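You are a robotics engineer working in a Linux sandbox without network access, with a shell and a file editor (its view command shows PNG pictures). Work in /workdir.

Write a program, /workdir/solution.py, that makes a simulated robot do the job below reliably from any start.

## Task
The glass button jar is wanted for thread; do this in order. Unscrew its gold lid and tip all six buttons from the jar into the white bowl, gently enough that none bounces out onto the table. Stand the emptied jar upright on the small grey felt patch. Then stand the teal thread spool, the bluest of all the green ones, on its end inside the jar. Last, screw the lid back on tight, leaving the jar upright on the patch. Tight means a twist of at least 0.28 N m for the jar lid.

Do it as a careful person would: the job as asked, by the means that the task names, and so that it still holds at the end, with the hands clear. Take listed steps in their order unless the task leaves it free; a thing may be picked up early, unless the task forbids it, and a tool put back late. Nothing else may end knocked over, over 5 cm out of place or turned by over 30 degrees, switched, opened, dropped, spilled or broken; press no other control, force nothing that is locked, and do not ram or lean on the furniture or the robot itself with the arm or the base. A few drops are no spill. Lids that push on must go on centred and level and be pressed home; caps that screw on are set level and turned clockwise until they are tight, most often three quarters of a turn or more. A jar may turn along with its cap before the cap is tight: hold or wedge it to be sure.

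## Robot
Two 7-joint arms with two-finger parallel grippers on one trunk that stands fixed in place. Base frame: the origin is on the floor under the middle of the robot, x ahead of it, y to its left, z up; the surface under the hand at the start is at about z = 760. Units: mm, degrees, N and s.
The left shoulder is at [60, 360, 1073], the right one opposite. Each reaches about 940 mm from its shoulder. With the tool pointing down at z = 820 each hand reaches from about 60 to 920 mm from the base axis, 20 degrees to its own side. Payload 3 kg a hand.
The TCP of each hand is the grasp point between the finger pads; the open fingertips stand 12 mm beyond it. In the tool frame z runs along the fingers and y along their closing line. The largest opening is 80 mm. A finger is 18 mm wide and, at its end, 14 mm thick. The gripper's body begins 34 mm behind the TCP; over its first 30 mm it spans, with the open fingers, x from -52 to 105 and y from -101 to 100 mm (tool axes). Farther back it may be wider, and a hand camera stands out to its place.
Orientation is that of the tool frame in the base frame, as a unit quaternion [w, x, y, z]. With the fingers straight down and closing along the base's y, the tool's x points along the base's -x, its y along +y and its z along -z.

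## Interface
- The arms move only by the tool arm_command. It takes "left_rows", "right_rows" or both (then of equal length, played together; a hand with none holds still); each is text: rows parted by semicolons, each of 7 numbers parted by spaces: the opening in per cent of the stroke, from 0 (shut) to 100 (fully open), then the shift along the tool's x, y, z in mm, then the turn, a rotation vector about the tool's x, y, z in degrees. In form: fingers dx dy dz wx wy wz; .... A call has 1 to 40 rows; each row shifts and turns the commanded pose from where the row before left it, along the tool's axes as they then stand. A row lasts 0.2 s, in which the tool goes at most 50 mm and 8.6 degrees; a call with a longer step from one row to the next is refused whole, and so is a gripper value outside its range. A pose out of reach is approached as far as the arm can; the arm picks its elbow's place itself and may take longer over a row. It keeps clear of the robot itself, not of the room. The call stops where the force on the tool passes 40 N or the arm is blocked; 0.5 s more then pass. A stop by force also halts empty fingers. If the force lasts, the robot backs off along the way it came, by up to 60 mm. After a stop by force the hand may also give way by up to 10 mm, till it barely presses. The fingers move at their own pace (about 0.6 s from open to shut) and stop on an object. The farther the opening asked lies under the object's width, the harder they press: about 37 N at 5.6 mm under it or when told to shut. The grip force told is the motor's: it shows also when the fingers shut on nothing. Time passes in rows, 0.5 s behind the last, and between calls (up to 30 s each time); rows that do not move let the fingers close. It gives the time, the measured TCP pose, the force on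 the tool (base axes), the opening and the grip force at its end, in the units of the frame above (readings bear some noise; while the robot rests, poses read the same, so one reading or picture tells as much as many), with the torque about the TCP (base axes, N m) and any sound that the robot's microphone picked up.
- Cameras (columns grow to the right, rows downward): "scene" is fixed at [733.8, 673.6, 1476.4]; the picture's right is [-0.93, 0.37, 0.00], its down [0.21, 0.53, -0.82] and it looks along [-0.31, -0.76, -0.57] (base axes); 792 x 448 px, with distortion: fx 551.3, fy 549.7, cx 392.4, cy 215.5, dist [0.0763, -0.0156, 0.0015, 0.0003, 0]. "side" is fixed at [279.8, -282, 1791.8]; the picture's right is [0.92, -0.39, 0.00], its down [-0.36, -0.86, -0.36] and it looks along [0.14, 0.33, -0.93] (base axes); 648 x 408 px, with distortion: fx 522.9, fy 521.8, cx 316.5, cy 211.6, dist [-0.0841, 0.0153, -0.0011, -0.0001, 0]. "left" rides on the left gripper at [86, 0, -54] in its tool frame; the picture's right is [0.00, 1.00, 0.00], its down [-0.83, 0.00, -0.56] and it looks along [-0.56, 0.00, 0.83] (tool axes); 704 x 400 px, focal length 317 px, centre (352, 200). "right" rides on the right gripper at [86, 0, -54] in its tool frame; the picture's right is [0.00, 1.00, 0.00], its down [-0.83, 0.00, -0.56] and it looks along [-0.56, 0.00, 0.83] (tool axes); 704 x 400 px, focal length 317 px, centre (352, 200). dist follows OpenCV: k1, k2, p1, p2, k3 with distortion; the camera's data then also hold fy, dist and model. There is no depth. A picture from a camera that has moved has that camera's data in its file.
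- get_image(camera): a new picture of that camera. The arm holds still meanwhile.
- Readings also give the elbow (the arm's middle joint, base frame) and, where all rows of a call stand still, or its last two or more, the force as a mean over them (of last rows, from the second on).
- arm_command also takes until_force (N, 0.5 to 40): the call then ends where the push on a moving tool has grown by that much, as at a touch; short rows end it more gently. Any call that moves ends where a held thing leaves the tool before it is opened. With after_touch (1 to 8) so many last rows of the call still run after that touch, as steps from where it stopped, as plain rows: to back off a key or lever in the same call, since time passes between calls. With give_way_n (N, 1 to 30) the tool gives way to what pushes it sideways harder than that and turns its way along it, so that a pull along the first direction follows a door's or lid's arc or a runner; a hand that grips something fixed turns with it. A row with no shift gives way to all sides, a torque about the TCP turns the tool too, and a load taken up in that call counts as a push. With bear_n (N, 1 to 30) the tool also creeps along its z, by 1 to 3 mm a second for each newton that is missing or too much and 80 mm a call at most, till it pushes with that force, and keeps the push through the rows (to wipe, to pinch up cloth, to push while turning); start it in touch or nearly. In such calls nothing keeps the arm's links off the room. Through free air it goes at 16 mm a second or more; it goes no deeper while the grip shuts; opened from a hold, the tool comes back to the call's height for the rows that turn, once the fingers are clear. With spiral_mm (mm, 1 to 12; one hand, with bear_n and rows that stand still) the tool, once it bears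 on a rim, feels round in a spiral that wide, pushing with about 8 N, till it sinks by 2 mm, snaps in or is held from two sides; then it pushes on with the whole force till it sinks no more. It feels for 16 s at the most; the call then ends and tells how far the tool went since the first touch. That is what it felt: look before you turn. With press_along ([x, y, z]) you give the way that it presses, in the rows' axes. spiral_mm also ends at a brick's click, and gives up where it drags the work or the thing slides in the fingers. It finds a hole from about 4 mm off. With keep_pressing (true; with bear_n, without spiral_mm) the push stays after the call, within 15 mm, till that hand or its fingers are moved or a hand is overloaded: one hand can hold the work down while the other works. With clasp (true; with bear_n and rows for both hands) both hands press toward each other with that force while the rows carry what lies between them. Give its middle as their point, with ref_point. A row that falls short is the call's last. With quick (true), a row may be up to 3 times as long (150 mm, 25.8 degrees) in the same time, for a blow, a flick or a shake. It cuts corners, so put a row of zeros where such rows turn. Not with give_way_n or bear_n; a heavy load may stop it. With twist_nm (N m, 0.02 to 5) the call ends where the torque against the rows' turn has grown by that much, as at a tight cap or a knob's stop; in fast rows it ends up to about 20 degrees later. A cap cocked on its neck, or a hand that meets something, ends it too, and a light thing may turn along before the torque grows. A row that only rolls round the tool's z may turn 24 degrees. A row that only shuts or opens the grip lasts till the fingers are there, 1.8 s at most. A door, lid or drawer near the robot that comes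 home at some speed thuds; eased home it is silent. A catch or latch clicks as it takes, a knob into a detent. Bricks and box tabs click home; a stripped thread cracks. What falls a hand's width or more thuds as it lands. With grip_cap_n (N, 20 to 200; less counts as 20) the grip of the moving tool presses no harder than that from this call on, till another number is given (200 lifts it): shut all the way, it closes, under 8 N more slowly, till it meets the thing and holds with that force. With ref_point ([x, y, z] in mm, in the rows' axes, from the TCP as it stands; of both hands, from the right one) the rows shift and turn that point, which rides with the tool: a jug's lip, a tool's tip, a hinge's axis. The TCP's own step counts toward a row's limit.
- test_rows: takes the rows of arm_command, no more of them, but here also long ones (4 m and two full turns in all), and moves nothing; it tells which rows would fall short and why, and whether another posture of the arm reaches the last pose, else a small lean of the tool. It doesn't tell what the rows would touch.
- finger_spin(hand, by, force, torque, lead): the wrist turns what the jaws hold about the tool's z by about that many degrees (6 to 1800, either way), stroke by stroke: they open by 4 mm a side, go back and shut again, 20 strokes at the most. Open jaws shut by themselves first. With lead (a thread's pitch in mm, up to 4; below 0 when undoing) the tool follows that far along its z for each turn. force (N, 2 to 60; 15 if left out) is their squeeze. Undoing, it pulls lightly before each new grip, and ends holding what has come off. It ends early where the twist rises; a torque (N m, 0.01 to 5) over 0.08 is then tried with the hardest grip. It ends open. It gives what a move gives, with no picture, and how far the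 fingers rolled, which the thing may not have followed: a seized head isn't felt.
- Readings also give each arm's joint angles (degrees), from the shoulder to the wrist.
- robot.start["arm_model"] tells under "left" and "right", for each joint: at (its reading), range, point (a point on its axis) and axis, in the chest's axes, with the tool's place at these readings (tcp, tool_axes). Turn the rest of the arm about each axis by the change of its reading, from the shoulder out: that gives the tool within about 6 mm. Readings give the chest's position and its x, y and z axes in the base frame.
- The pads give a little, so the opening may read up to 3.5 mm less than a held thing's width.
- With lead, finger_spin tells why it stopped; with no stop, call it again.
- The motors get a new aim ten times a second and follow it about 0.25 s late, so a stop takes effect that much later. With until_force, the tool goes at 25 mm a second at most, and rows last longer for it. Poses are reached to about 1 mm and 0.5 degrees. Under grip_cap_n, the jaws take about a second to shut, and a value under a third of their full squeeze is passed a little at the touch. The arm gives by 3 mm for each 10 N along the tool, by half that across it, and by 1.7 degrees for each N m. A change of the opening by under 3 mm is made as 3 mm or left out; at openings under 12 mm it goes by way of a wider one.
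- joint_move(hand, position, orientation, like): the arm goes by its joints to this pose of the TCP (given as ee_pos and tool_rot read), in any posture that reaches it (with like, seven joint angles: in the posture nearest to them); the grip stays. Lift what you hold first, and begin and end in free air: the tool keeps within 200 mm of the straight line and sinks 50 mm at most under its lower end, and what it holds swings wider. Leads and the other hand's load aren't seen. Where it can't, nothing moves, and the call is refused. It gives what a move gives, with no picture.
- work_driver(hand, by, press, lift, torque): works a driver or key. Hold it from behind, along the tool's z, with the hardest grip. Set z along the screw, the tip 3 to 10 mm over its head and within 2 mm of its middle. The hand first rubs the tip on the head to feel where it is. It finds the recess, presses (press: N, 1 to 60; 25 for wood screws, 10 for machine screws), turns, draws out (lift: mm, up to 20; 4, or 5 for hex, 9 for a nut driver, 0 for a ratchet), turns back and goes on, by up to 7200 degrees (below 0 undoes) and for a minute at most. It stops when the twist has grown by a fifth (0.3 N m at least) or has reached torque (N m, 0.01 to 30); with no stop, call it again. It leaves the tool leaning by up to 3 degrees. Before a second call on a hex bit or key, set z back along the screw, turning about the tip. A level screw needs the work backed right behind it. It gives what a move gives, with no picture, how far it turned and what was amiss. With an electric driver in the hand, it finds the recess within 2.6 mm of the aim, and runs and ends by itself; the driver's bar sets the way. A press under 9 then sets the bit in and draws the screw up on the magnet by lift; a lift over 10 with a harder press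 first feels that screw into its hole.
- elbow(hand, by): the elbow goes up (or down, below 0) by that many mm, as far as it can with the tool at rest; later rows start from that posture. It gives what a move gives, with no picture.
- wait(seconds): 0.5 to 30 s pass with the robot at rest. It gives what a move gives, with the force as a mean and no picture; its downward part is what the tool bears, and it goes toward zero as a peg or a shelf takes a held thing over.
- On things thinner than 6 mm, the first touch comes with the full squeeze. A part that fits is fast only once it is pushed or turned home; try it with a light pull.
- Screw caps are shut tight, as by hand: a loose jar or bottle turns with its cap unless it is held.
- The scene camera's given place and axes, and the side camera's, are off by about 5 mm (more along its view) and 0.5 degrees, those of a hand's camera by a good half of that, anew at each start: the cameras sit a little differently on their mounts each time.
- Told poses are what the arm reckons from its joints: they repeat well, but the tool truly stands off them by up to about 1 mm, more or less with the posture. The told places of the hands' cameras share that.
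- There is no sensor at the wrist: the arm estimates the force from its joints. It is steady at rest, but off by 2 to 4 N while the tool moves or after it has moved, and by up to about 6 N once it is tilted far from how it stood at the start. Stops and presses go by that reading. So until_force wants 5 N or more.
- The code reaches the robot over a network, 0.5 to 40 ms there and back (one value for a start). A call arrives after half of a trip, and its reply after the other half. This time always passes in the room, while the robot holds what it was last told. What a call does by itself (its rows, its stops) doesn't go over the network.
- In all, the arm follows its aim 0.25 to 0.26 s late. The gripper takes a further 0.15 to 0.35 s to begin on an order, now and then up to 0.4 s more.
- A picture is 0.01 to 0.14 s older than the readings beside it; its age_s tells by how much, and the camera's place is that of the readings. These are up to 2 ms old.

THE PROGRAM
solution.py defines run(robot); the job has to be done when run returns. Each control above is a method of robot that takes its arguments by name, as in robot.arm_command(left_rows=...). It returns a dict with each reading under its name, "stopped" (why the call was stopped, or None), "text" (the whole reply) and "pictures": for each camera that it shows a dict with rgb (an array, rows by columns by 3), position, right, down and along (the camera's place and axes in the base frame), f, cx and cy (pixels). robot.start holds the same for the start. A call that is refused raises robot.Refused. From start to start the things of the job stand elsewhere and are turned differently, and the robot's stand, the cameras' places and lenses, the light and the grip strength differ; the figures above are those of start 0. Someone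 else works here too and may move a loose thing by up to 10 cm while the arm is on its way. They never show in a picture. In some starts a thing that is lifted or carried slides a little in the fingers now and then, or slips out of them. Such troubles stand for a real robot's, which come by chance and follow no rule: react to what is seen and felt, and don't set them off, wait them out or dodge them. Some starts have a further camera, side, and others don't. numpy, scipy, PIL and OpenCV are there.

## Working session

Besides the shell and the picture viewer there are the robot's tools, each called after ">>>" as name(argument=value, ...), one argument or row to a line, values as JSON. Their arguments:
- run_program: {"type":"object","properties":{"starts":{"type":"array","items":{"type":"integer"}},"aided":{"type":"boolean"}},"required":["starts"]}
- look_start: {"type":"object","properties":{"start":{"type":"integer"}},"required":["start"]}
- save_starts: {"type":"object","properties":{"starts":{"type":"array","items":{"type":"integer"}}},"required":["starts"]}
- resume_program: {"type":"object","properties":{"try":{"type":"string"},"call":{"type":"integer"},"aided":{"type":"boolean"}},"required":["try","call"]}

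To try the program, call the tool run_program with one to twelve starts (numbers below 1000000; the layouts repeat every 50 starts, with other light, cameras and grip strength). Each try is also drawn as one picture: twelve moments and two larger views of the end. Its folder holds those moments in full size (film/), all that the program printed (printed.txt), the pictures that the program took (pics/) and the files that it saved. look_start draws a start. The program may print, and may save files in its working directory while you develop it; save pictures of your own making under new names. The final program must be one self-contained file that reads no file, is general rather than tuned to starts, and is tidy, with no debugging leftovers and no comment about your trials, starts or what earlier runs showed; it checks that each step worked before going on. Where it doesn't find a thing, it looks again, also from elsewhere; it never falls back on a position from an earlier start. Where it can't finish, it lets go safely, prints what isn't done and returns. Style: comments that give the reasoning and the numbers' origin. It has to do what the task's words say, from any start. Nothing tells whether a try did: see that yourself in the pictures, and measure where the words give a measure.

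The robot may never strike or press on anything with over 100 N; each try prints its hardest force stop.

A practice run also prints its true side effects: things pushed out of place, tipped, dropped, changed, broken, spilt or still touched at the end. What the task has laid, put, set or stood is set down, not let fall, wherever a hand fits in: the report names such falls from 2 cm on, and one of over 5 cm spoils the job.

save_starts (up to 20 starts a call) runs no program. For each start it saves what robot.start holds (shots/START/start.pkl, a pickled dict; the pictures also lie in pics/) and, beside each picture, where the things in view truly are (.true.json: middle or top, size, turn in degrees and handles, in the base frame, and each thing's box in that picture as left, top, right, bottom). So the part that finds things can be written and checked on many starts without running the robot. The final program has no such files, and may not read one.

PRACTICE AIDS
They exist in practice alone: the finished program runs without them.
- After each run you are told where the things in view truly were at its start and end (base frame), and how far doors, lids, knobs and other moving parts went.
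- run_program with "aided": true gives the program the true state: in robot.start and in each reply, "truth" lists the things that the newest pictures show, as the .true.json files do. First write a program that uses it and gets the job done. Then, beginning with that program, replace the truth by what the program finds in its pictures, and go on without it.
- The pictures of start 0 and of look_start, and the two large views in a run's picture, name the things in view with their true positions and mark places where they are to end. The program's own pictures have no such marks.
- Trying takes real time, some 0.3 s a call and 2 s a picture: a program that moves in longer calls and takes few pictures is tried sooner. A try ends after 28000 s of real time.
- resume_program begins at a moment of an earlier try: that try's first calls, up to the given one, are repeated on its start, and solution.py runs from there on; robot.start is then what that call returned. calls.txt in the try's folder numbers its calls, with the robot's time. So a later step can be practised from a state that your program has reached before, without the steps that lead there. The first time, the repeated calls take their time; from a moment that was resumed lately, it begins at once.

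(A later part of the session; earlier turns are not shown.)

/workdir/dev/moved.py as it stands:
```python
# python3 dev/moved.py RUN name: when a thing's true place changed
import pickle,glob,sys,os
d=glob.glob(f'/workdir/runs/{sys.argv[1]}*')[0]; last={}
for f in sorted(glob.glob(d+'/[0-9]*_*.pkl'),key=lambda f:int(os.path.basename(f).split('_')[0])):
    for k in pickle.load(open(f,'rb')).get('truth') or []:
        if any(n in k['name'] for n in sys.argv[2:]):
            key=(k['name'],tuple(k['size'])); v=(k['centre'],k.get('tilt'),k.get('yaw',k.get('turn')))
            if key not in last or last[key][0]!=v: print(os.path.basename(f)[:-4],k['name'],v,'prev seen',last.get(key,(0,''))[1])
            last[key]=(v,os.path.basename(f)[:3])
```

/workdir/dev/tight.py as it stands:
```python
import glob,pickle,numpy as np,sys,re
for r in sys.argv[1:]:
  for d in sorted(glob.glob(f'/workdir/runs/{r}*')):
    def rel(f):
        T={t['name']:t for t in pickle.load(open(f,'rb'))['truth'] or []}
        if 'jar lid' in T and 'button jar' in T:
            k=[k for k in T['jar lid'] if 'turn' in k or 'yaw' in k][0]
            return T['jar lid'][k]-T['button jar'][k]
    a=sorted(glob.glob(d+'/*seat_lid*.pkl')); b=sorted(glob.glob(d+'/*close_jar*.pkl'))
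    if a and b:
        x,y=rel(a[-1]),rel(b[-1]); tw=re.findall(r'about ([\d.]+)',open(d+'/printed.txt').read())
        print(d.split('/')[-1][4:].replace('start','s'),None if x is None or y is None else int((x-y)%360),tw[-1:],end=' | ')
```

>>> run_program(
  starts=[50,79,51,52,54,60,63,65],
  aided=true,
)

```text
start 50: the program ran to its end; ended at 445 s after 318 calls; force stops 0; side effects: none; picture: runs/049_start50/film.png
truly, at the start (base frame, mm): button jar middle [430.0, 71.0, 809.0], turned -178.0 degrees; damping bowl middle [607.0, -220.0, 786.0], turned -13.0 degrees; button middle [436.0, 83.0, 766.0], turned -98.0 degrees; button middle [444.0, 71.0, 769.0], turned -18.0 degrees; button middle [423.0, 83.0, 769.0], turned 22.0 degrees; felt patch middle [375.0, 200.0, 761.0], turned -65.0 degrees; thread spool middle [858.0, 39.0, 778.0], turned 31.0 degrees; handwheel middle [805.0, 481.0, 975.0], turned to -0.0 degrees (shut 0.0, open 360.0); snap press lever middle [862.0, -310.0, 1070.0], turned to -0.0 degrees (shut 0.0, open 32.0); bobbin winder shaft middle [795.0, 540.0, 1039.0], turned to 0.0 degrees (shut 0.0, open 360.0); stitch length dial middle [744.0, 551.0, 978.0], turned to -20.0 degrees (shut -60.0, open 60.0); bobbin winder lever middle [787.0, 592.0, 1043.0], slid to 0.0 (shut 0.0, open 20.0); lint roller middle [719.0, 296.0, 785.0], turned 1.0 degrees; stitch pattern dial middle [744.0, 551.0, 895.0], turned to -60.0 degrees (shut -60.0, open 60.0); lint roller drum middle [778.0, 297.0, 785.0], turned to 0.0 degrees (shut 0.0, open 360.0); forest green thread spool middle [696.0, 195.0, 775.0], turned 33.0 degrees
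truly, at the end (base frame, mm): button jar middle [376.0, 203.0, 812.0], turned 90.0 degrees; damping bowl middle [607.0, -220.0, 786.0], turned -13.0 degrees; button middle [631.0, -213.0, 775.0], turned 6.0 degrees; button middle [614.0, -233.0, 771.0], turned 11.0 degrees; button middle [599.0, -203.0, 772.0], turned 10.0 degrees; button middle [624.0, -211.0, 771.0], turned 167.0 degrees; button middle [602.0, -210.0, 769.0], turned -25.0 degrees; button middle [595.0, -234.0, 769.0], turned -88.0 degrees; felt patch middle [375.0, 202.0, 761.0], turned -65.0 degrees; thread spool middle [376.0, 203.0, 795.0], turned 145.0 degrees; jar lid middle [376.0, 203.0, 857.0], turned -110.0 degrees
truly, parts that move: handwheel turns from 0 (shut) to 360 (open) degrees: -0 at the start, -0 to -0 on the way, -0 at the end; snap press lever turns from 0 (shut) to 32 (open) degrees: -0 at the start, -0 to -0 on the way, -0 at the end; bobbin winder shaft turns from 0 (shut) to 360 (open) degrees: 0 at the start, 0 to 0 on the way, 0 at the end; stitch length dial turns from -60 (shut) to 60 (open) degrees: -20 at the start, -20 to -20 on the way, -20 at the end; bobbin winder lever slides from 0 (shut) to 20 (open) mm: 0 at the start, 0 to 0 on the way, 0 at the end; stitch pattern dial turns from -60 (shut) to 60 (open) degrees: -60 at the start, -60 to -60 on the way, -60 at the end; lint roller drum turns from 0 (shut) to 360 (open) degrees: 0 at the start, 0 to 0 on the way, 0 at the end; press ram slides from 0 (shut) to 39 (open) mm: -0 at the start, -0 to -0 on the way, -0 at the end
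The lid is tightened to about 0.77 N m.
Done.

start 79: the program ran to its end; ended at 441 s after 323 calls; force stops 0; side effects: none; picture: runs/049_start79/film.png
truly, at the start (base frame, mm): button jar middle [555.0, -187.0, 809.0], turned 169.0 degrees; damping bowl middle [484.0, 15.0, 786.0], turned 119.0 degrees; button middle [541.0, -184.0, 766.0], turned 169.0 degrees; button middle [559.0, -200.0, 766.0], turned -151.0 degrees; button middle [564.0, -177.0, 766.0], turned -111.0 degrees; button middle [546.0, -198.0, 769.0], turned -71.0 degrees; button middle [569.0, -190.0, 769.0], turned -31.0 degrees; button middle [550.0, -174.0, 769.0], turned 9.0 degrees; felt patch middle [447.0, 200.0, 761.0], turned 47.0 degrees; thread spool middle [758.0, 89.0, 778.0], turned 31.0 degrees; snap press lever middle [762.0, -260.0, 1070.0], turned to -0.0 degrees (shut 0.0, open 32.0); jar lid middle [555.0, -187.0, 854.0], turned 169.0 degrees; forest green thread spool middle [601.0, 144.0, 775.0], turned 33.0 degrees; moss green thread spool middle [568.0, 228.0, 775.0], turned 34.0 degrees; forest green thread spool middle [628.0, 158.0, 775.0], turned 33.0 degrees; taped bottle green thread spool middle [609.0, 66.0, 777.0], turned 34.0 degrees
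truly, at the end (base frame, mm): button jar middle [448.0, 200.0, 812.0], turned -101.0 degrees; damping bowl middle [482.0, 21.0, 786.0], turned 60.0 degrees; button middle [464.0, 28.0, 772.0], turned 156.0 degrees; button middle [485.0, 39.0, 769.0], turned 3.0 degrees; button middle [483.0, 38.0, 775.0], turned -53.0 degrees; button middle [465.0, 24.0, 769.0], turned -113.0 degrees; button middle [484.0, 14.0, 769.0], turned -38.0 degrees; button middle [499.0, 29.0, 771.0], turned -21.0 degrees; felt patch middle [447.0, 204.0, 761.0], turned 48.0 degrees; thread spool middle [449.0, 201.0, 795.0], turned 158.0 degrees; stitch length dial middle [644.0, 601.0, 978.0], turned to -20.0 degrees (shut -60.0, open 60.0); bobbin winder shaft middle [695.0, 590.0, 1039.0], turned to 0.0 degrees (shut 0.0, open 360.0); bobbin winder lever middle [687.0, 642.0, 1043.0], slid to 0.0 (shut 0.0, open 20.0); stitch pattern dial middle [644.0, 601.0, 895.0], turned to -60.0 degrees (shut -60.0, open 60.0); jar lid middle [448.0, 200.0, 857.0], turned 175.0 degrees; handwheel middle [705.0, 531.0, 975.0], turned to -0.0 degrees (shut 0.0, open 360.0)
truly, parts that move: snap press lever turns from 0 (shut) to 32 (open) degrees: -0 at the start, -0 to -0 on the way, -0 at the end; press ram slides from 0 (shut) to 39 (open) mm: -0 at the start, -0 to -0 on the way, -0 at the end; stitch length dial turns from -60 (shut) to 60 (open) degrees: -20 at the start, -20 to -20 on the way, -20 at the end; handwheel turns from 0 (shut) to 360 (open) degrees: -0 at the start, -0 to -0 on the way, -0 at the end; bobbin winder shaft turns from 0 (shut) to 360 (open) degrees: 0 at the start, 0 to 0 on the way, 0 at the end; lint roller drum turns from 0 (shut) to 360 (open) degrees: 0 at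 the start, 0 to 0 on the way, 0 at the end; bobbin winder lever slides from 0 (shut) to 20 (open) mm: 0 at the start, 0 to 0 on the way, 0 at the end; stitch pattern dial turns from -60 (shut) to 60 (open) degrees: -60 at the start, -60 to -60 on the way, -60 at the end
The lid is tightened to about 0.76 N m.
Done.

start 51: the program ran to its end; ended at 587 s after 412 calls; force stops 0; side effects: none; picture: runs/049_start51/film.png
truly, at the start (base frame, mm): button jar middle [339.0, -18.0, 809.0], turned -24.0 degrees; damping bowl middle [372.0, -281.0, 786.0], turned 147.0 degrees; button middle [337.0, -4.0, 766.0], turned 16.0 degrees; button middle [350.0, -10.0, 769.0], turned 96.0 degrees; button middle [326.0, -13.0, 769.0], turned 136.0 degrees; button middle [341.0, -32.0, 769.0], turned 176.0 degrees; felt patch middle [336.0, 448.0, 761.0], turned 133.0 degrees; thread spool middle [758.0, 139.0, 778.0], turned 31.0 degrees; snap press lever middle [762.0, -210.0, 1070.0], turned to -0.0 degrees (shut 0.0, open 32.0); press ram middle [822.0, -210.0, 922.0], slid to -0.0 (shut 0.0, open 39.0); sticky tape roll middle [692.0, -283.0, 805.0], turned -8.0 degrees; tape dispenser middle [670.0, -280.0, 787.0], turned -8.0 degrees; tailors chalk middle [552.0, -269.0, 763.0], turned -70.0 degrees; moss green thread spool middle [568.0, 278.0, 775.0], turned 34.0 degrees; snap fastener middle [691.0, -143.0, 766.0], turned -90.0 degrees; forest green thread spool middle [596.0, 295.0, 775.0], turned 33.0 degrees
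truly, at the end (base frame, mm): button jar middle [332.0, 445.0, 812.0], turned 109.0 degrees; damping bowl middle [372.0, -281.0, 786.0], turned 147.0 degrees; button middle [360.0, -302.0, 777.0], turned -73.0 degrees; button middle [357.0, -281.0, 771.0], turned -44.0 degrees; button middle [375.0, -281.0, 773.0], turned 2.0 degrees; button middle [359.0, -297.0, 775.0], turned 64.0 degrees; button middle [337.0, -278.0, 777.0], turned 65.0 degrees; felt patch middle [335.0, 447.0, 761.0], turned 133.0 degrees; thread spool middle [321.0, 447.0, 795.0], turned -162.0 degrees; jar lid middle [332.0, 445.0, 857.0], turned 162.0 degrees; stitch length dial middle [644.0, 651.0, 978.0], turned to -20.0 degrees (shut -60.0, open 60.0); bobbin winder shaft middle [695.0, 640.0, 1039.0], turned to 0.0 degrees (shut 0.0, open 360.0); bobbin winder lever middle [687.0, 692.0, 1043.0], slid to 0.0 (shut 0.0, open 20.0); handwheel middle [705.0, 581.0, 975.0], turned to -0.0 degrees (shut 0.0, open 360.0)
truly, parts that move: snap press lever turns from 0 (shut) to 32 (open) degrees: -0 at the start, -0 to -0 on the way, -0 at the end; press ram slides from 0 (shut) to 39 (open) mm: -0 at the start, -0 to -0 on the way, -0 at the end; handwheel turns from 0 (shut) to 360 (open) degrees: -0 at the start, -0 to -0 on the way, -0 at the end; lint roller drum turns from 0 (shut) to 360 (open) degrees: 0 at the start, 0 to 0 on the way, 0 at the end; stitch length dial turns from -60 (shut) to 60 (open) degrees: -20 at the start, -20 to -20 on the way, -20 at the end; stitch pattern dial turns from -60 (shut) to 60 (open) degrees: -60 at the start, -60 to -60 on the way, -60 at the end; bobbin winder shaft turns from 0 (shut) to 360 (open) degrees: 0 at the start, 0 to 0 on the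 way, 0 at the end; bobbin winder lever slides from 0 (shut) to 20 (open) mm: 0 at the start, 0 to 0 on the way, 0 at the end
While screwing the lid on: the arm has no room to turn the lid here
The lid is tightened to about 0.91 N m.
Done.

start 52: the program ran to its end; ended at 443 s after 316 calls; force stops 0; side effects: none; picture: runs/049_start52/film.png
truly, at the start (base frame, mm): button jar middle [370.0, -19.0, 809.0], turned 5.0 degrees; damping bowl middle [351.0, -218.0, 786.0], turned -48.0 degrees; button middle [384.0, -18.0, 766.0], turned 5.0 degrees; button middle [362.0, -8.0, 766.0], turned 45.0 degrees; button middle [376.0, -7.0, 769.0], turned 125.0 degrees; button middle [356.0, -20.0, 769.0], turned 165.0 degrees; button middle [378.0, -30.0, 769.0], turned -155.0 degrees; felt patch middle [268.0, 169.0, 761.0], turned 119.0 degrees; thread spool middle [708.0, 139.0, 778.0], turned 31.0 degrees; snap press lever middle [712.0, -210.0, 1070.0], turned to -0.0 degrees (shut 0.0, open 32.0); sticky tape roll middle [642.0, -283.0, 805.0], turned -8.0 degrees; press ram middle [772.0, -210.0, 922.0], slid to -0.0 (shut 0.0, open 39.0); tailors chalk middle [502.0, -269.0, 763.0], turned -70.0 degrees; tape dispenser middle [620.0, -280.0, 787.0], turned -8.0 degrees; jar lid middle [370.0, -19.0, 854.0], turned 5.0 degrees; handwheel middle [655.0, 581.0, 975.0], turned to -0.0 degrees (shut 0.0, open 360.0)
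truly, at the end (base frame, mm): button jar middle [269.0, 170.0, 812.0], turned -161.0 degrees; damping bowl middle [351.0, -218.0, 786.0], turned -48.0 degrees; button middle [372.0, -230.0, 777.0], turned -9.0 degrees; button middle [363.0, -217.0, 774.0], turned -47.0 degrees; button middle [348.0, -230.0, 769.0], turned 157.0 degrees; button middle [365.0, -208.0, 777.0], turned 94.0 degrees; button middle [360.0, -214.0, 771.0], turned 68.0 degrees; button middle [356.0, -237.0, 772.0], turned 110.0 degrees; felt patch middle [269.0, 173.0, 761.0], turned 119.0 degrees; thread spool middle [269.0, 170.0, 795.0], turned 133.0 degrees; linen square middle [504.0, -573.0, 773.0], its own corners [[370.0, -452.0, 773.0], [378.0, -689.0, 774.0], [621.0, -686.0, 773.0], [614.0, -449.0, 774.0]], 100% lying open; pressing mat middle [500.0, -570.0, 766.0], turned -89.0 degrees; jar lid middle [269.0, 170.0, 857.0], turned -87.0 degrees; felt patch middle [521.0, 485.0, 761.0], turned -85.0 degrees
truly, parts that move: snap press lever turns from 0 (shut) to 32 (open) degrees: -0 at the start, -0 to -0 on the way, -0 at the end; press ram slides from 0 (shut) to 39 (open) mm: -0 at the start, -0 to -0 on the way, -0 at the end; handwheel turns from 0 (shut) to 360 (open) degrees: -0 at the start, -0 to -0 on the way, -0 at the end; bobbin winder shaft turns from 0 (shut) to 360 (open) degrees: 0 at the start, 0 to 0 on the way, 0 at the end; stitch length dial turns from -60 (shut) to 60 (open) degrees: -20 at the start, -20 to -20 on the way, -20 at the end; stitch pattern dial turns from -60 (shut) to 60 (open) degrees: -60 at the start, -60 to -60 on the way, -60 at the end
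The lid is tightened to about 0.70 N m.
Done.

start 54: the program ran to its end; ended at 431 s after 308 calls; force stops 0; side effects: none; picture: runs/049_start54/film.png
truly, at the start (base frame, mm): button jar middle [403.0, 240.0, 809.0], turned -97.0 degrees; damping bowl middle [387.0, -303.0, 786.0], turned 130.0 degrees; button middle [416.0, 245.0, 766.0], turned -57.0 degrees; button middle [392.0, 248.0, 766.0], turned -17.0 degrees; button middle [414.0, 232.0, 769.0], turned 23.0 degrees; button middle [405.0, 254.0, 769.0], turned 63.0 degrees; button middle [390.0, 235.0, 769.0], turned 103.0 degrees; felt patch middle [503.0, 224.0, 761.0], turned 145.0 degrees; thread spool middle [808.0, 139.0, 778.0], turned 31.0 degrees; jar lid middle [403.0, 240.0, 854.0], turned -97.0 degrees; snap press lever middle [812.0, -210.0, 1070.0], turned to -0.0 degrees (shut 0.0, open 32.0); moss green thread spool middle [618.0, 278.0, 775.0], turned 34.0 degrees; lint roller middle [669.0, 396.0, 785.0], turned 1.0 degrees; leaf green thread spool middle [690.0, 69.0, 777.0], turned 33.0 degrees; stitch length dial middle [694.0, 651.0, 978.0], turned to -20.0 degrees (shut -60.0, open 60.0); forest green thread spool middle [646.0, 295.0, 775.0], turned 33.0 degrees
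truly, at the end (base frame, mm): button jar middle [502.0, 230.0, 812.0], turned -139.0 degrees; damping bowl middle [387.0, -303.0, 786.0], turned 130.0 degrees; button middle [376.0, -292.0, 769.0], turned -70.0 degrees; button middle [392.0, -287.0, 771.0], turned -154.0 degrees; button middle [388.0, -282.0, 775.0], turned -135.0 degrees; button middle [400.0, -312.0, 769.0], turned -49.0 degrees; button middle [370.0, -313.0, 773.0], turned -76.0 degrees; button middle [374.0, -322.0, 772.0], turned -150.0 degrees; felt patch middle [503.0, 223.0, 761.0], turned 145.0 degrees; thread spool middle [502.0, 230.0, 795.0], turned 175.0 degrees; jar lid middle [502.0, 230.0, 857.0], turned 39.0 degrees
truly, parts that move: snap press lever turns from 0 (shut) to 32 (open) degrees: -0 at the start, -0 to -0 on the way, -0 at the end; stitch length dial turns from -60 (shut) to 60 (open) degrees: -20 at the start, -20 to -20 on the way, -20 at the end; handwheel turns from 0 (shut) to 360 (open) degrees: -0 at the start, -0 to -0 on the way, -0 at the end; press ram slides from 0 (shut) to 39 (open) mm: -0 at the start, -0 to -0 on the way, -0 at the end; stitch pattern dial turns from -60 (shut) to 60 (open) degrees: -60 at the start, -60 to -60 on the way, -60 at the end; lint roller drum turns from 0 (shut) to 360 (open) degrees: 0 at the start, 0 to 0 on the way, 0 at the end; bobbin winder shaft turns from 0 (shut) to 360 (open) degrees: 0 at the start, 0 to 0 on the way, 0 at the end; bobbin winder lever slides from 0 (shut) to 20 (open) mm: 0 at the start, 0 to 0 on the way, 0 at the end
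The lid is tightened to about 0.89 N m.
Done.

start 60: the program ran to its end; ended at 470 s after 324 calls; force stops 0; side effects: none; picture: runs/049_start60/film.png
truly, at the start (base frame, mm): button jar middle [267.0, 134.0, 809.0], turned 86.0 degrees; damping bowl middle [401.0, 80.0, 786.0], turned -164.0 degrees; button middle [279.0, 126.0, 766.0], turned 166.0 degrees; button middle [256.0, 142.0, 769.0], turned -154.0 degrees; button middle [266.0, 120.0, 769.0], turned -114.0 degrees; button middle [279.0, 140.0, 769.0], turned -74.0 degrees; felt patch middle [376.0, 469.0, 761.0], turned -143.0 degrees; thread spool middle [758.0, 189.0, 778.0], turned 31.0 degrees; snap press lever middle [762.0, -160.0, 1070.0], turned to -0.0 degrees (shut 0.0, open 32.0); stitch length dial middle [644.0, 701.0, 978.0], turned to -20.0 degrees (shut -60.0, open 60.0); jar lid middle [267.0, 134.0, 854.0], turned 86.0 degrees; bobbin winder shaft middle [695.0, 690.0, 1039.0], turned to 0.0 degrees (shut 0.0, open 360.0); handwheel middle [705.0, 631.0, 975.0], turned to -0.0 degrees (shut 0.0, open 360.0); bobbin winder lever middle [687.0, 742.0, 1043.0], slid to 0.0 (shut 0.0, open 20.0); lint roller middle [619.0, 446.0, 785.0], turned 1.0 degrees; stitch pattern dial middle [644.0, 701.0, 895.0], turned to -60.0 degrees (shut -60.0, open 60.0)
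truly, at the end (base frame, mm): button jar middle [372.0, 471.0, 812.0], turned -177.0 degrees; damping bowl middle [401.0, 80.0, 786.0], turned -164.0 degrees; button middle [411.0, 96.0, 769.0], turned -16.0 degrees; button middle [387.0, 91.0, 769.0], turned 95.0 degrees; button middle [400.0, 73.0, 772.0], turned 11.0 degrees; button middle [400.0, 78.0, 775.0], turned 92.0 degrees; button middle [390.0, 64.0, 769.0], turned -21.0 degrees; button middle [390.0, 54.0, 775.0], turned -5.0 degrees; felt patch middle [371.0, 472.0, 761.0], turned -143.0 degrees; thread spool middle [371.0, 471.0, 795.0], turned -166.0 degrees; jar lid middle [372.0, 471.0, 857.0], turned 17.0 degrees; stitch length dial middle [644.0, 701.0, 978.0], turned to -20.0 degrees (shut -60.0, open 60.0)
truly, parts that move: snap press lever turns from 0 (shut) to 32 (open) degrees: -0 at the start, -0 to -0 on the way, -0 at the end; stitch length dial turns from -60 (shut) to 60 (open) degrees: -20 at the start, -20 to -20 on the way, -20 at the end; bobbin winder shaft turns from 0 (shut) to 360 (open) degrees: 0 at the start, 0 to 0 on the way, 0 at the end; handwheel turns from 0 (shut) to 360 (open) degrees: -0 at the start, -0 to -0 on the way, -0 at the end; bobbin winder lever slides from 0 (shut) to 20 (open) mm: 0 at the start, 0 to 0 on the way, 0 at the end; stitch pattern dial turns from -60 (shut) to 60 (open) degrees: -60 at the start, -60 to -60 on the way, -60 at the end; press ram slides from 0 (shut) to 39 (open) mm: -0 at the start, -0 to -0 on the way, -0 at the end; power switch slides from 0 (shut) to 22 (open) mm: 0 at the start, 0 to 0 on the way, 0 at the end
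The lid is tightened to about 0.79 N m.
Done.

start 63: the program ran to its end; ended at 451 s after 329 calls; force stops 0; side effects: none; picture: runs/049_start63/film.png
truly, at the start (base frame, mm): button jar middle [473.0, 200.0, 809.0], turned 2.0 degrees; damping bowl middle [390.0, -202.0, 786.0], turned -91.0 degrees; button middle [487.0, 200.0, 766.0], turned 2.0 degrees; button middle [466.0, 212.0, 766.0], turned 42.0 degrees; button middle [466.0, 188.0, 766.0], turned 82.0 degrees; button middle [480.0, 212.0, 769.0], turned 122.0 degrees; button middle [459.0, 200.0, 769.0], turned 162.0 degrees; button middle [480.0, 188.0, 769.0], turned -158.0 degrees; felt patch middle [308.0, 336.0, 761.0], turned 99.0 degrees; thread spool middle [758.0, 189.0, 778.0], turned 31.0 degrees; snap press lever middle [762.0, -160.0, 1070.0], turned to -0.0 degrees (shut 0.0, open 32.0); jar lid middle [473.0, 200.0, 854.0], turned 2.0 degrees; leaf green thread spool middle [640.0, 119.0, 777.0], turned 33.0 degrees; tailors chalk middle [552.0, -219.0, 763.0], turned -70.0 degrees; snap fastener middle [698.0, -51.0, 766.0], turned -90.0 degrees; taped bottle green thread spool middle [609.0, 166.0, 777.0], turned 34.0 degrees
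truly, at the end (base frame, mm): button jar middle [306.0, 337.0, 812.0], turned 126.0 degrees; damping bowl middle [390.0, -202.0, 786.0], turned -91.0 degrees; button middle [391.0, -221.0, 772.0], turned -17.0 degrees; button middle [390.0, -208.0, 775.0], turned -48.0 degrees; button middle [372.0, -208.0, 771.0], turned -167.0 degrees; button middle [381.0, -185.0, 772.0], turned -80.0 degrees; button middle [385.0, -191.0, 769.0], turned 67.0 degrees; felt patch middle [308.0, 336.0, 761.0], turned 99.0 degrees; thread spool middle [305.0, 339.0, 795.0], turned 174.0 degrees; jar lid middle [306.0, 337.0, 857.0], turned -140.0 degrees; stitch length dial middle [644.0, 701.0, 978.0], turned to -20.0 degrees (shut -60.0, open 60.0)
truly, parts that move: snap press lever turns from 0 (shut) to 32 (open) degrees: -0 at the start, -0 to -0 on the way, -0 at the end; press ram slides from 0 (shut) to 39 (open) mm: -0 at the start, -0 to -0 on the way, -0 at the end; stitch length dial turns from -60 (shut) to 60 (open) degrees: -20 at the start, -20 to -20 on the way, -20 at the end; handwheel turns from 0 (shut) to 360 (open) degrees: -0 at the start, -0 to -0 on the way, -0 at the end; lint roller drum turns from 0 (shut) to 360 (open) degrees: 0 at the start, 0 to 0 on the way, 0 at the end; stitch pattern dial turns from -60 (shut) to 60 (open) degrees: -60 at the start, -60 to -60 on the way, -60 at the end
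The lid is tightened to about 0.66 N m.
Done.

start 65: the program ran to its end; ended at 460 s after 333 calls; force stops 0; side effects: none; picture: runs/049_start65/film.png
truly, at the start (base frame, mm): button jar middle [338.0, -183.0, 809.0], turned 40.0 degrees; damping bowl middle [467.0, -358.0, 786.0], turned -75.0 degrees; button middle [340.0, -197.0, 766.0], turned 120.0 degrees; button middle [336.0, -169.0, 769.0], turned 160.0 degrees; button middle [327.0, -192.0, 769.0], turned -160.0 degrees; button middle [351.0, -188.0, 769.0], turned -120.0 degrees; felt patch middle [483.0, 88.0, 761.0], turned 163.0 degrees; thread spool middle [808.0, 89.0, 778.0], turned 31.0 degrees; snap press lever middle [812.0, -260.0, 1070.0], turned to -0.0 degrees (shut 0.0, open 32.0); tailors chalk middle [602.0, -319.0, 763.0], turned -70.0 degrees; jar lid middle [338.0, -183.0, 854.0], turned 40.0 degrees; taped bottle green thread spool middle [659.0, 66.0, 777.0], turned 34.0 degrees; leaf green thread spool middle [690.0, 19.0, 777.0], turned 33.0 degrees; taped bottle green thread spool middle [686.0, 86.0, 777.0], turned 34.0 degrees; sticky tape roll middle [742.0, -333.0, 805.0], turned -8.0 degrees; taped jade green thread spool middle [714.0, 106.0, 777.0], turned 34.0 degrees
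truly, at the end (base frame, mm): button jar middle [480.0, 87.0, 812.0], turned 54.0 degrees; damping bowl middle [467.0, -358.0, 786.0], turned -75.0 degrees; button middle [466.0, -379.0, 776.0], turned 36.0 degrees; button middle [449.0, -362.0, 769.0], turned -4.0 degrees; button middle [468.0, -369.0, 772.0], turned -26.0 degrees; button middle [483.0, -350.0, 772.0], turned -33.0 degrees; button middle [482.0, -353.0, 769.0], turned -19.0 degrees; button middle [468.0, -372.0, 769.0], turned -72.0 degrees; felt patch middle [484.0, 88.0, 761.0], turned 163.0 degrees; thread spool middle [479.0, 88.0, 795.0], turned -49.0 degrees; stitch length dial middle [694.0, 601.0, 978.0], turned to -20.0 degrees (shut -60.0, open 60.0)
truly, parts that move: snap press lever turns from 0 (shut) to 32 (open) degrees: -0 at the start, -0 to -0 on the way, -0 at the end; press ram slides from 0 (shut) to 39 (open) mm: -0 at the start, -0 to -0 on the way, -0 at the end; handwheel turns from 0 (shut) to 360 (open) degrees: -0 at the start, -0 to -0 on the way, -0 at the end; stitch length dial turns from -60 (shut) to 60 (open) degrees: -20 at the start, -20 to -20 on the way, -20 at the end; bobbin winder shaft turns from 0 (shut) to 360 (open) degrees: 0 at the start, 0 to 0 on the way, 0 at the end; stitch pattern dial turns from -60 (shut) to 60 (open) degrees: -60 at the start, -60 to -60 on the way, -60 at the end; lint roller drum turns from 0 (shut) to 360 (open) degrees: 0 at the start, 0 to 0 on the way, 0 at the end
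While standing the spool in the jar: the left arm was stopped: stopped (left hand): the held thing left the tool; the commanded pose is now the measured one
The lid is tightened to about 0.71 N m.
Done.
```

```bash
cd /workdir; ./st 049; python3 dev/tight.py 049; python3 dev/moved.py 049_start79 bowl;  python3 dev/moved.py 049_start65 "jar lid" | tail -3; ./lg 049_start79 128 160 | cut -c1-170 | grep -v "find_\|grip_lid\|fingers\|take" | head -60
```

```text
049_start50 130:thud 164:insert_spool 167:roll_spool 187:pick_spoolF 203:pick_spoolT lean 0.07 lean 0.11 | jar [376, 203, 812] t0 patch [375, 202, 761] t0 spool [376, 203, 795] t180 lid [376, 203, 857] t0
049_start51 132:thud 167:insert_spool 170:roll_spool 187:pick_spoolF 204:pick_spoolT lean 5.34 231:rock_jar lean 0.88 lean 0.92 306!lid_hand_over:the arm has no room to turn the lid here lean 1.01 | jar [332, 445, 812] t0 patch [335, 447, 761] t0 spool [321, 447, 795] t0 lid [332, 445, 857] t0
049_start52 129:thud 130:thud 164:insert_spool 166:roll_spool 183:pick_spoolF 199:pick_spoolT 206:REFUSED lean 0.33 lean 0.19 | jar [269, 170, 812] t0 patch [269, 173, 761] t0 spool [269, 170, 795] t0 lid [269, 170, 857] t0
049_start54 127:thud 161:insert_spool 166:roll_spool 183:pick_spoolF 199:pick_spoolT lean 0.14 lean 0.12 | jar [502, 230, 812] t0 patch [503, 223, 761] t0 spool [502, 230, 795] t0 lid [502, 230, 857] t0
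049_start60 131:thud 166:insert_spool 168:roll_spool 186:pick_spoolF 201:pick_spoolT lean 0.15 lean 0.30 | jar [372, 471, 812] t0 patch [371, 472, 761] t0 spool [371, 471, 795] t0 lid [372, 471, 857] t0
049_start63 132:thud 168:insert_spool 171:roll_spool 188:pick_spoolF 204:pick_spoolT 211:REFUSED lean 0.04 lean 0.11 | jar [306, 337, 812] t0 patch [308, 336, 761] t0 spool [305, 339, 795] t0 lid [306, 337, 857] t0
049_start65 37:REFUSED 164:insert_spool 166:roll_spool 185:pick_spoolF 200:pick_spoolT 201:thud 201!try_travel:the left arm was stopped: stopped (left hand): the held thing left the 213:insert_spool 223:pick_spoolT lean 0.39 lean 0.40 | jar [480, 87, 812] t0 patch [484, 88, 761] t0 spool [479, 88, 795] t180 lid [480, 87, 857] t0
049_start79 161:insert_spool 163:roll_spool 181:pick_spoolF 197:pick_spoolT 203:REFUSED lean 0.06 lean 0.16 | jar [448, 200, 812] t0 patch [447, 204, 761] t0 spool [449, 201, 795] t0 lid [448, 200, 857] t0
s50 270 ['0.77'] | s51 271 ['0.91'] | s52 271 ['0.70'] | s54 270 ['0.89'] | s60 270 ['0.79'] | s63 270 ['0.66'] | s65 271 ['0.71'] | s79 271 ['0.76'] | 003_survey_left damping bowl ([484.0, 15.0, 786.0], 0, 119.0) prev seen 
149_see_felt_left damping bowl ([482.0, 21.0, 786.0], 0, 60.0) prev seen 137
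292_seat_lid_right jar lid ([482.0, 87.0, 876.0], 0, 138.0) prev seen 290
317_close_jar_right jar lid ([481.0, 87.0, 857.0], 0, -134.0) prev seen 292
328_see_felt_left jar lid ([480.0, 87.0, 857.0], 0, -134.0) prev seen 317
 129 188.3 see_jar_in_hand 
 130 188.3 shot 130_see_jar_in_hand_right.pkl
 130 188.3 <see_jar_in_hand -> . 
 130 188.3 <tip -> True 
 130 188.3 check_empty 
 130 188.3 jar_to_felt 
 130 188.3 see_felt 
 133 192.5 shot 133_see_felt_left.pkl
 133 192.5 <see_felt [447.7 200.3 763.] err [0.7 0.3] 
 134 195.7 felt_places 
 134 195.7 holds [447.7 200.3 763.] ((40,-40),(10,-50),(-10,-50))
 134 195.7 <holds -> [4] 
 134 195.7 <felt_places -> ([447.7 200.3 763.]) 
 134 195.7 carry_jar right ([447.7 200.3 763.])
 136 203.1 see_jar_in_hand 
 137 203.1 shot 137_see_jar_in_hand_right.pkl
 137 203.1 <see_jar_in_hand -> . 
 137 203.1 set_down right T[452.8 194.8 814.] z[-75 64 -16]
 139 205.8 STOP arm_command stopped in row 7 (right hand): the force on the tool changed by as much as was asked; the commanded pose now lies on the r
 139 205.8 right.feel T[452.8 194.8 799.] z[-75 64 -16] -> True T[453.4 195.4 823.4] z[-76 63 -18] 
 140 206.9 <carry_jar -> True 
 140 206.9 release_jar 
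 146 220.0 see_felt 
 149 223.8 shot 149_see_felt_left.pkl
 149 223.8 <see_felt [447.7 202.3 763.] err [0.7 2.3] 
 149 223.8 see_jar 
 151 225.2 shot 151_see_jar_left.pkl
 151 225.2 <see_jar [449.2 200.9 763.] err [1.2 0.9] 
 153 227.2 shot 153_check_empty_left.pkl
 153 227.2 spool_to_jar 
 153 227.2 jar_to_felt 
 153 227.2 see_felt 
 155 228.4 shot 155_see_felt_left.pkl
 155 228.4 <see_felt [447.7 200.3 763.] err [0.7 0.3] 
 155 228.4 see_jar 
 157 229.7 shot 157_see_jar_left.pkl
 157 229.7 <see_jar [449.5 200.3 763.] err [1.5 0.3] 
 157 229.7 spool_in_jar 
 157 229.7 see_jar 
 159 230.5 shot 159_see_jar_left.pkl
 159 230.5 <see_jar [448.5 201.2 763.] err [0.5 1.2] 
```

```bash
cd /workdir && ls && wc -l src/*
```

```text
dev
fl
lg
mk
pics
runs
shots
solution.py
src
st
start0
   110 src/a_geom.py
   175 src/b_arm.py
   280 src/c_hand.py
    88 src/d_shot.py
   412 src/e_see.py
  1111 src/f_job.py
  2176 total
```

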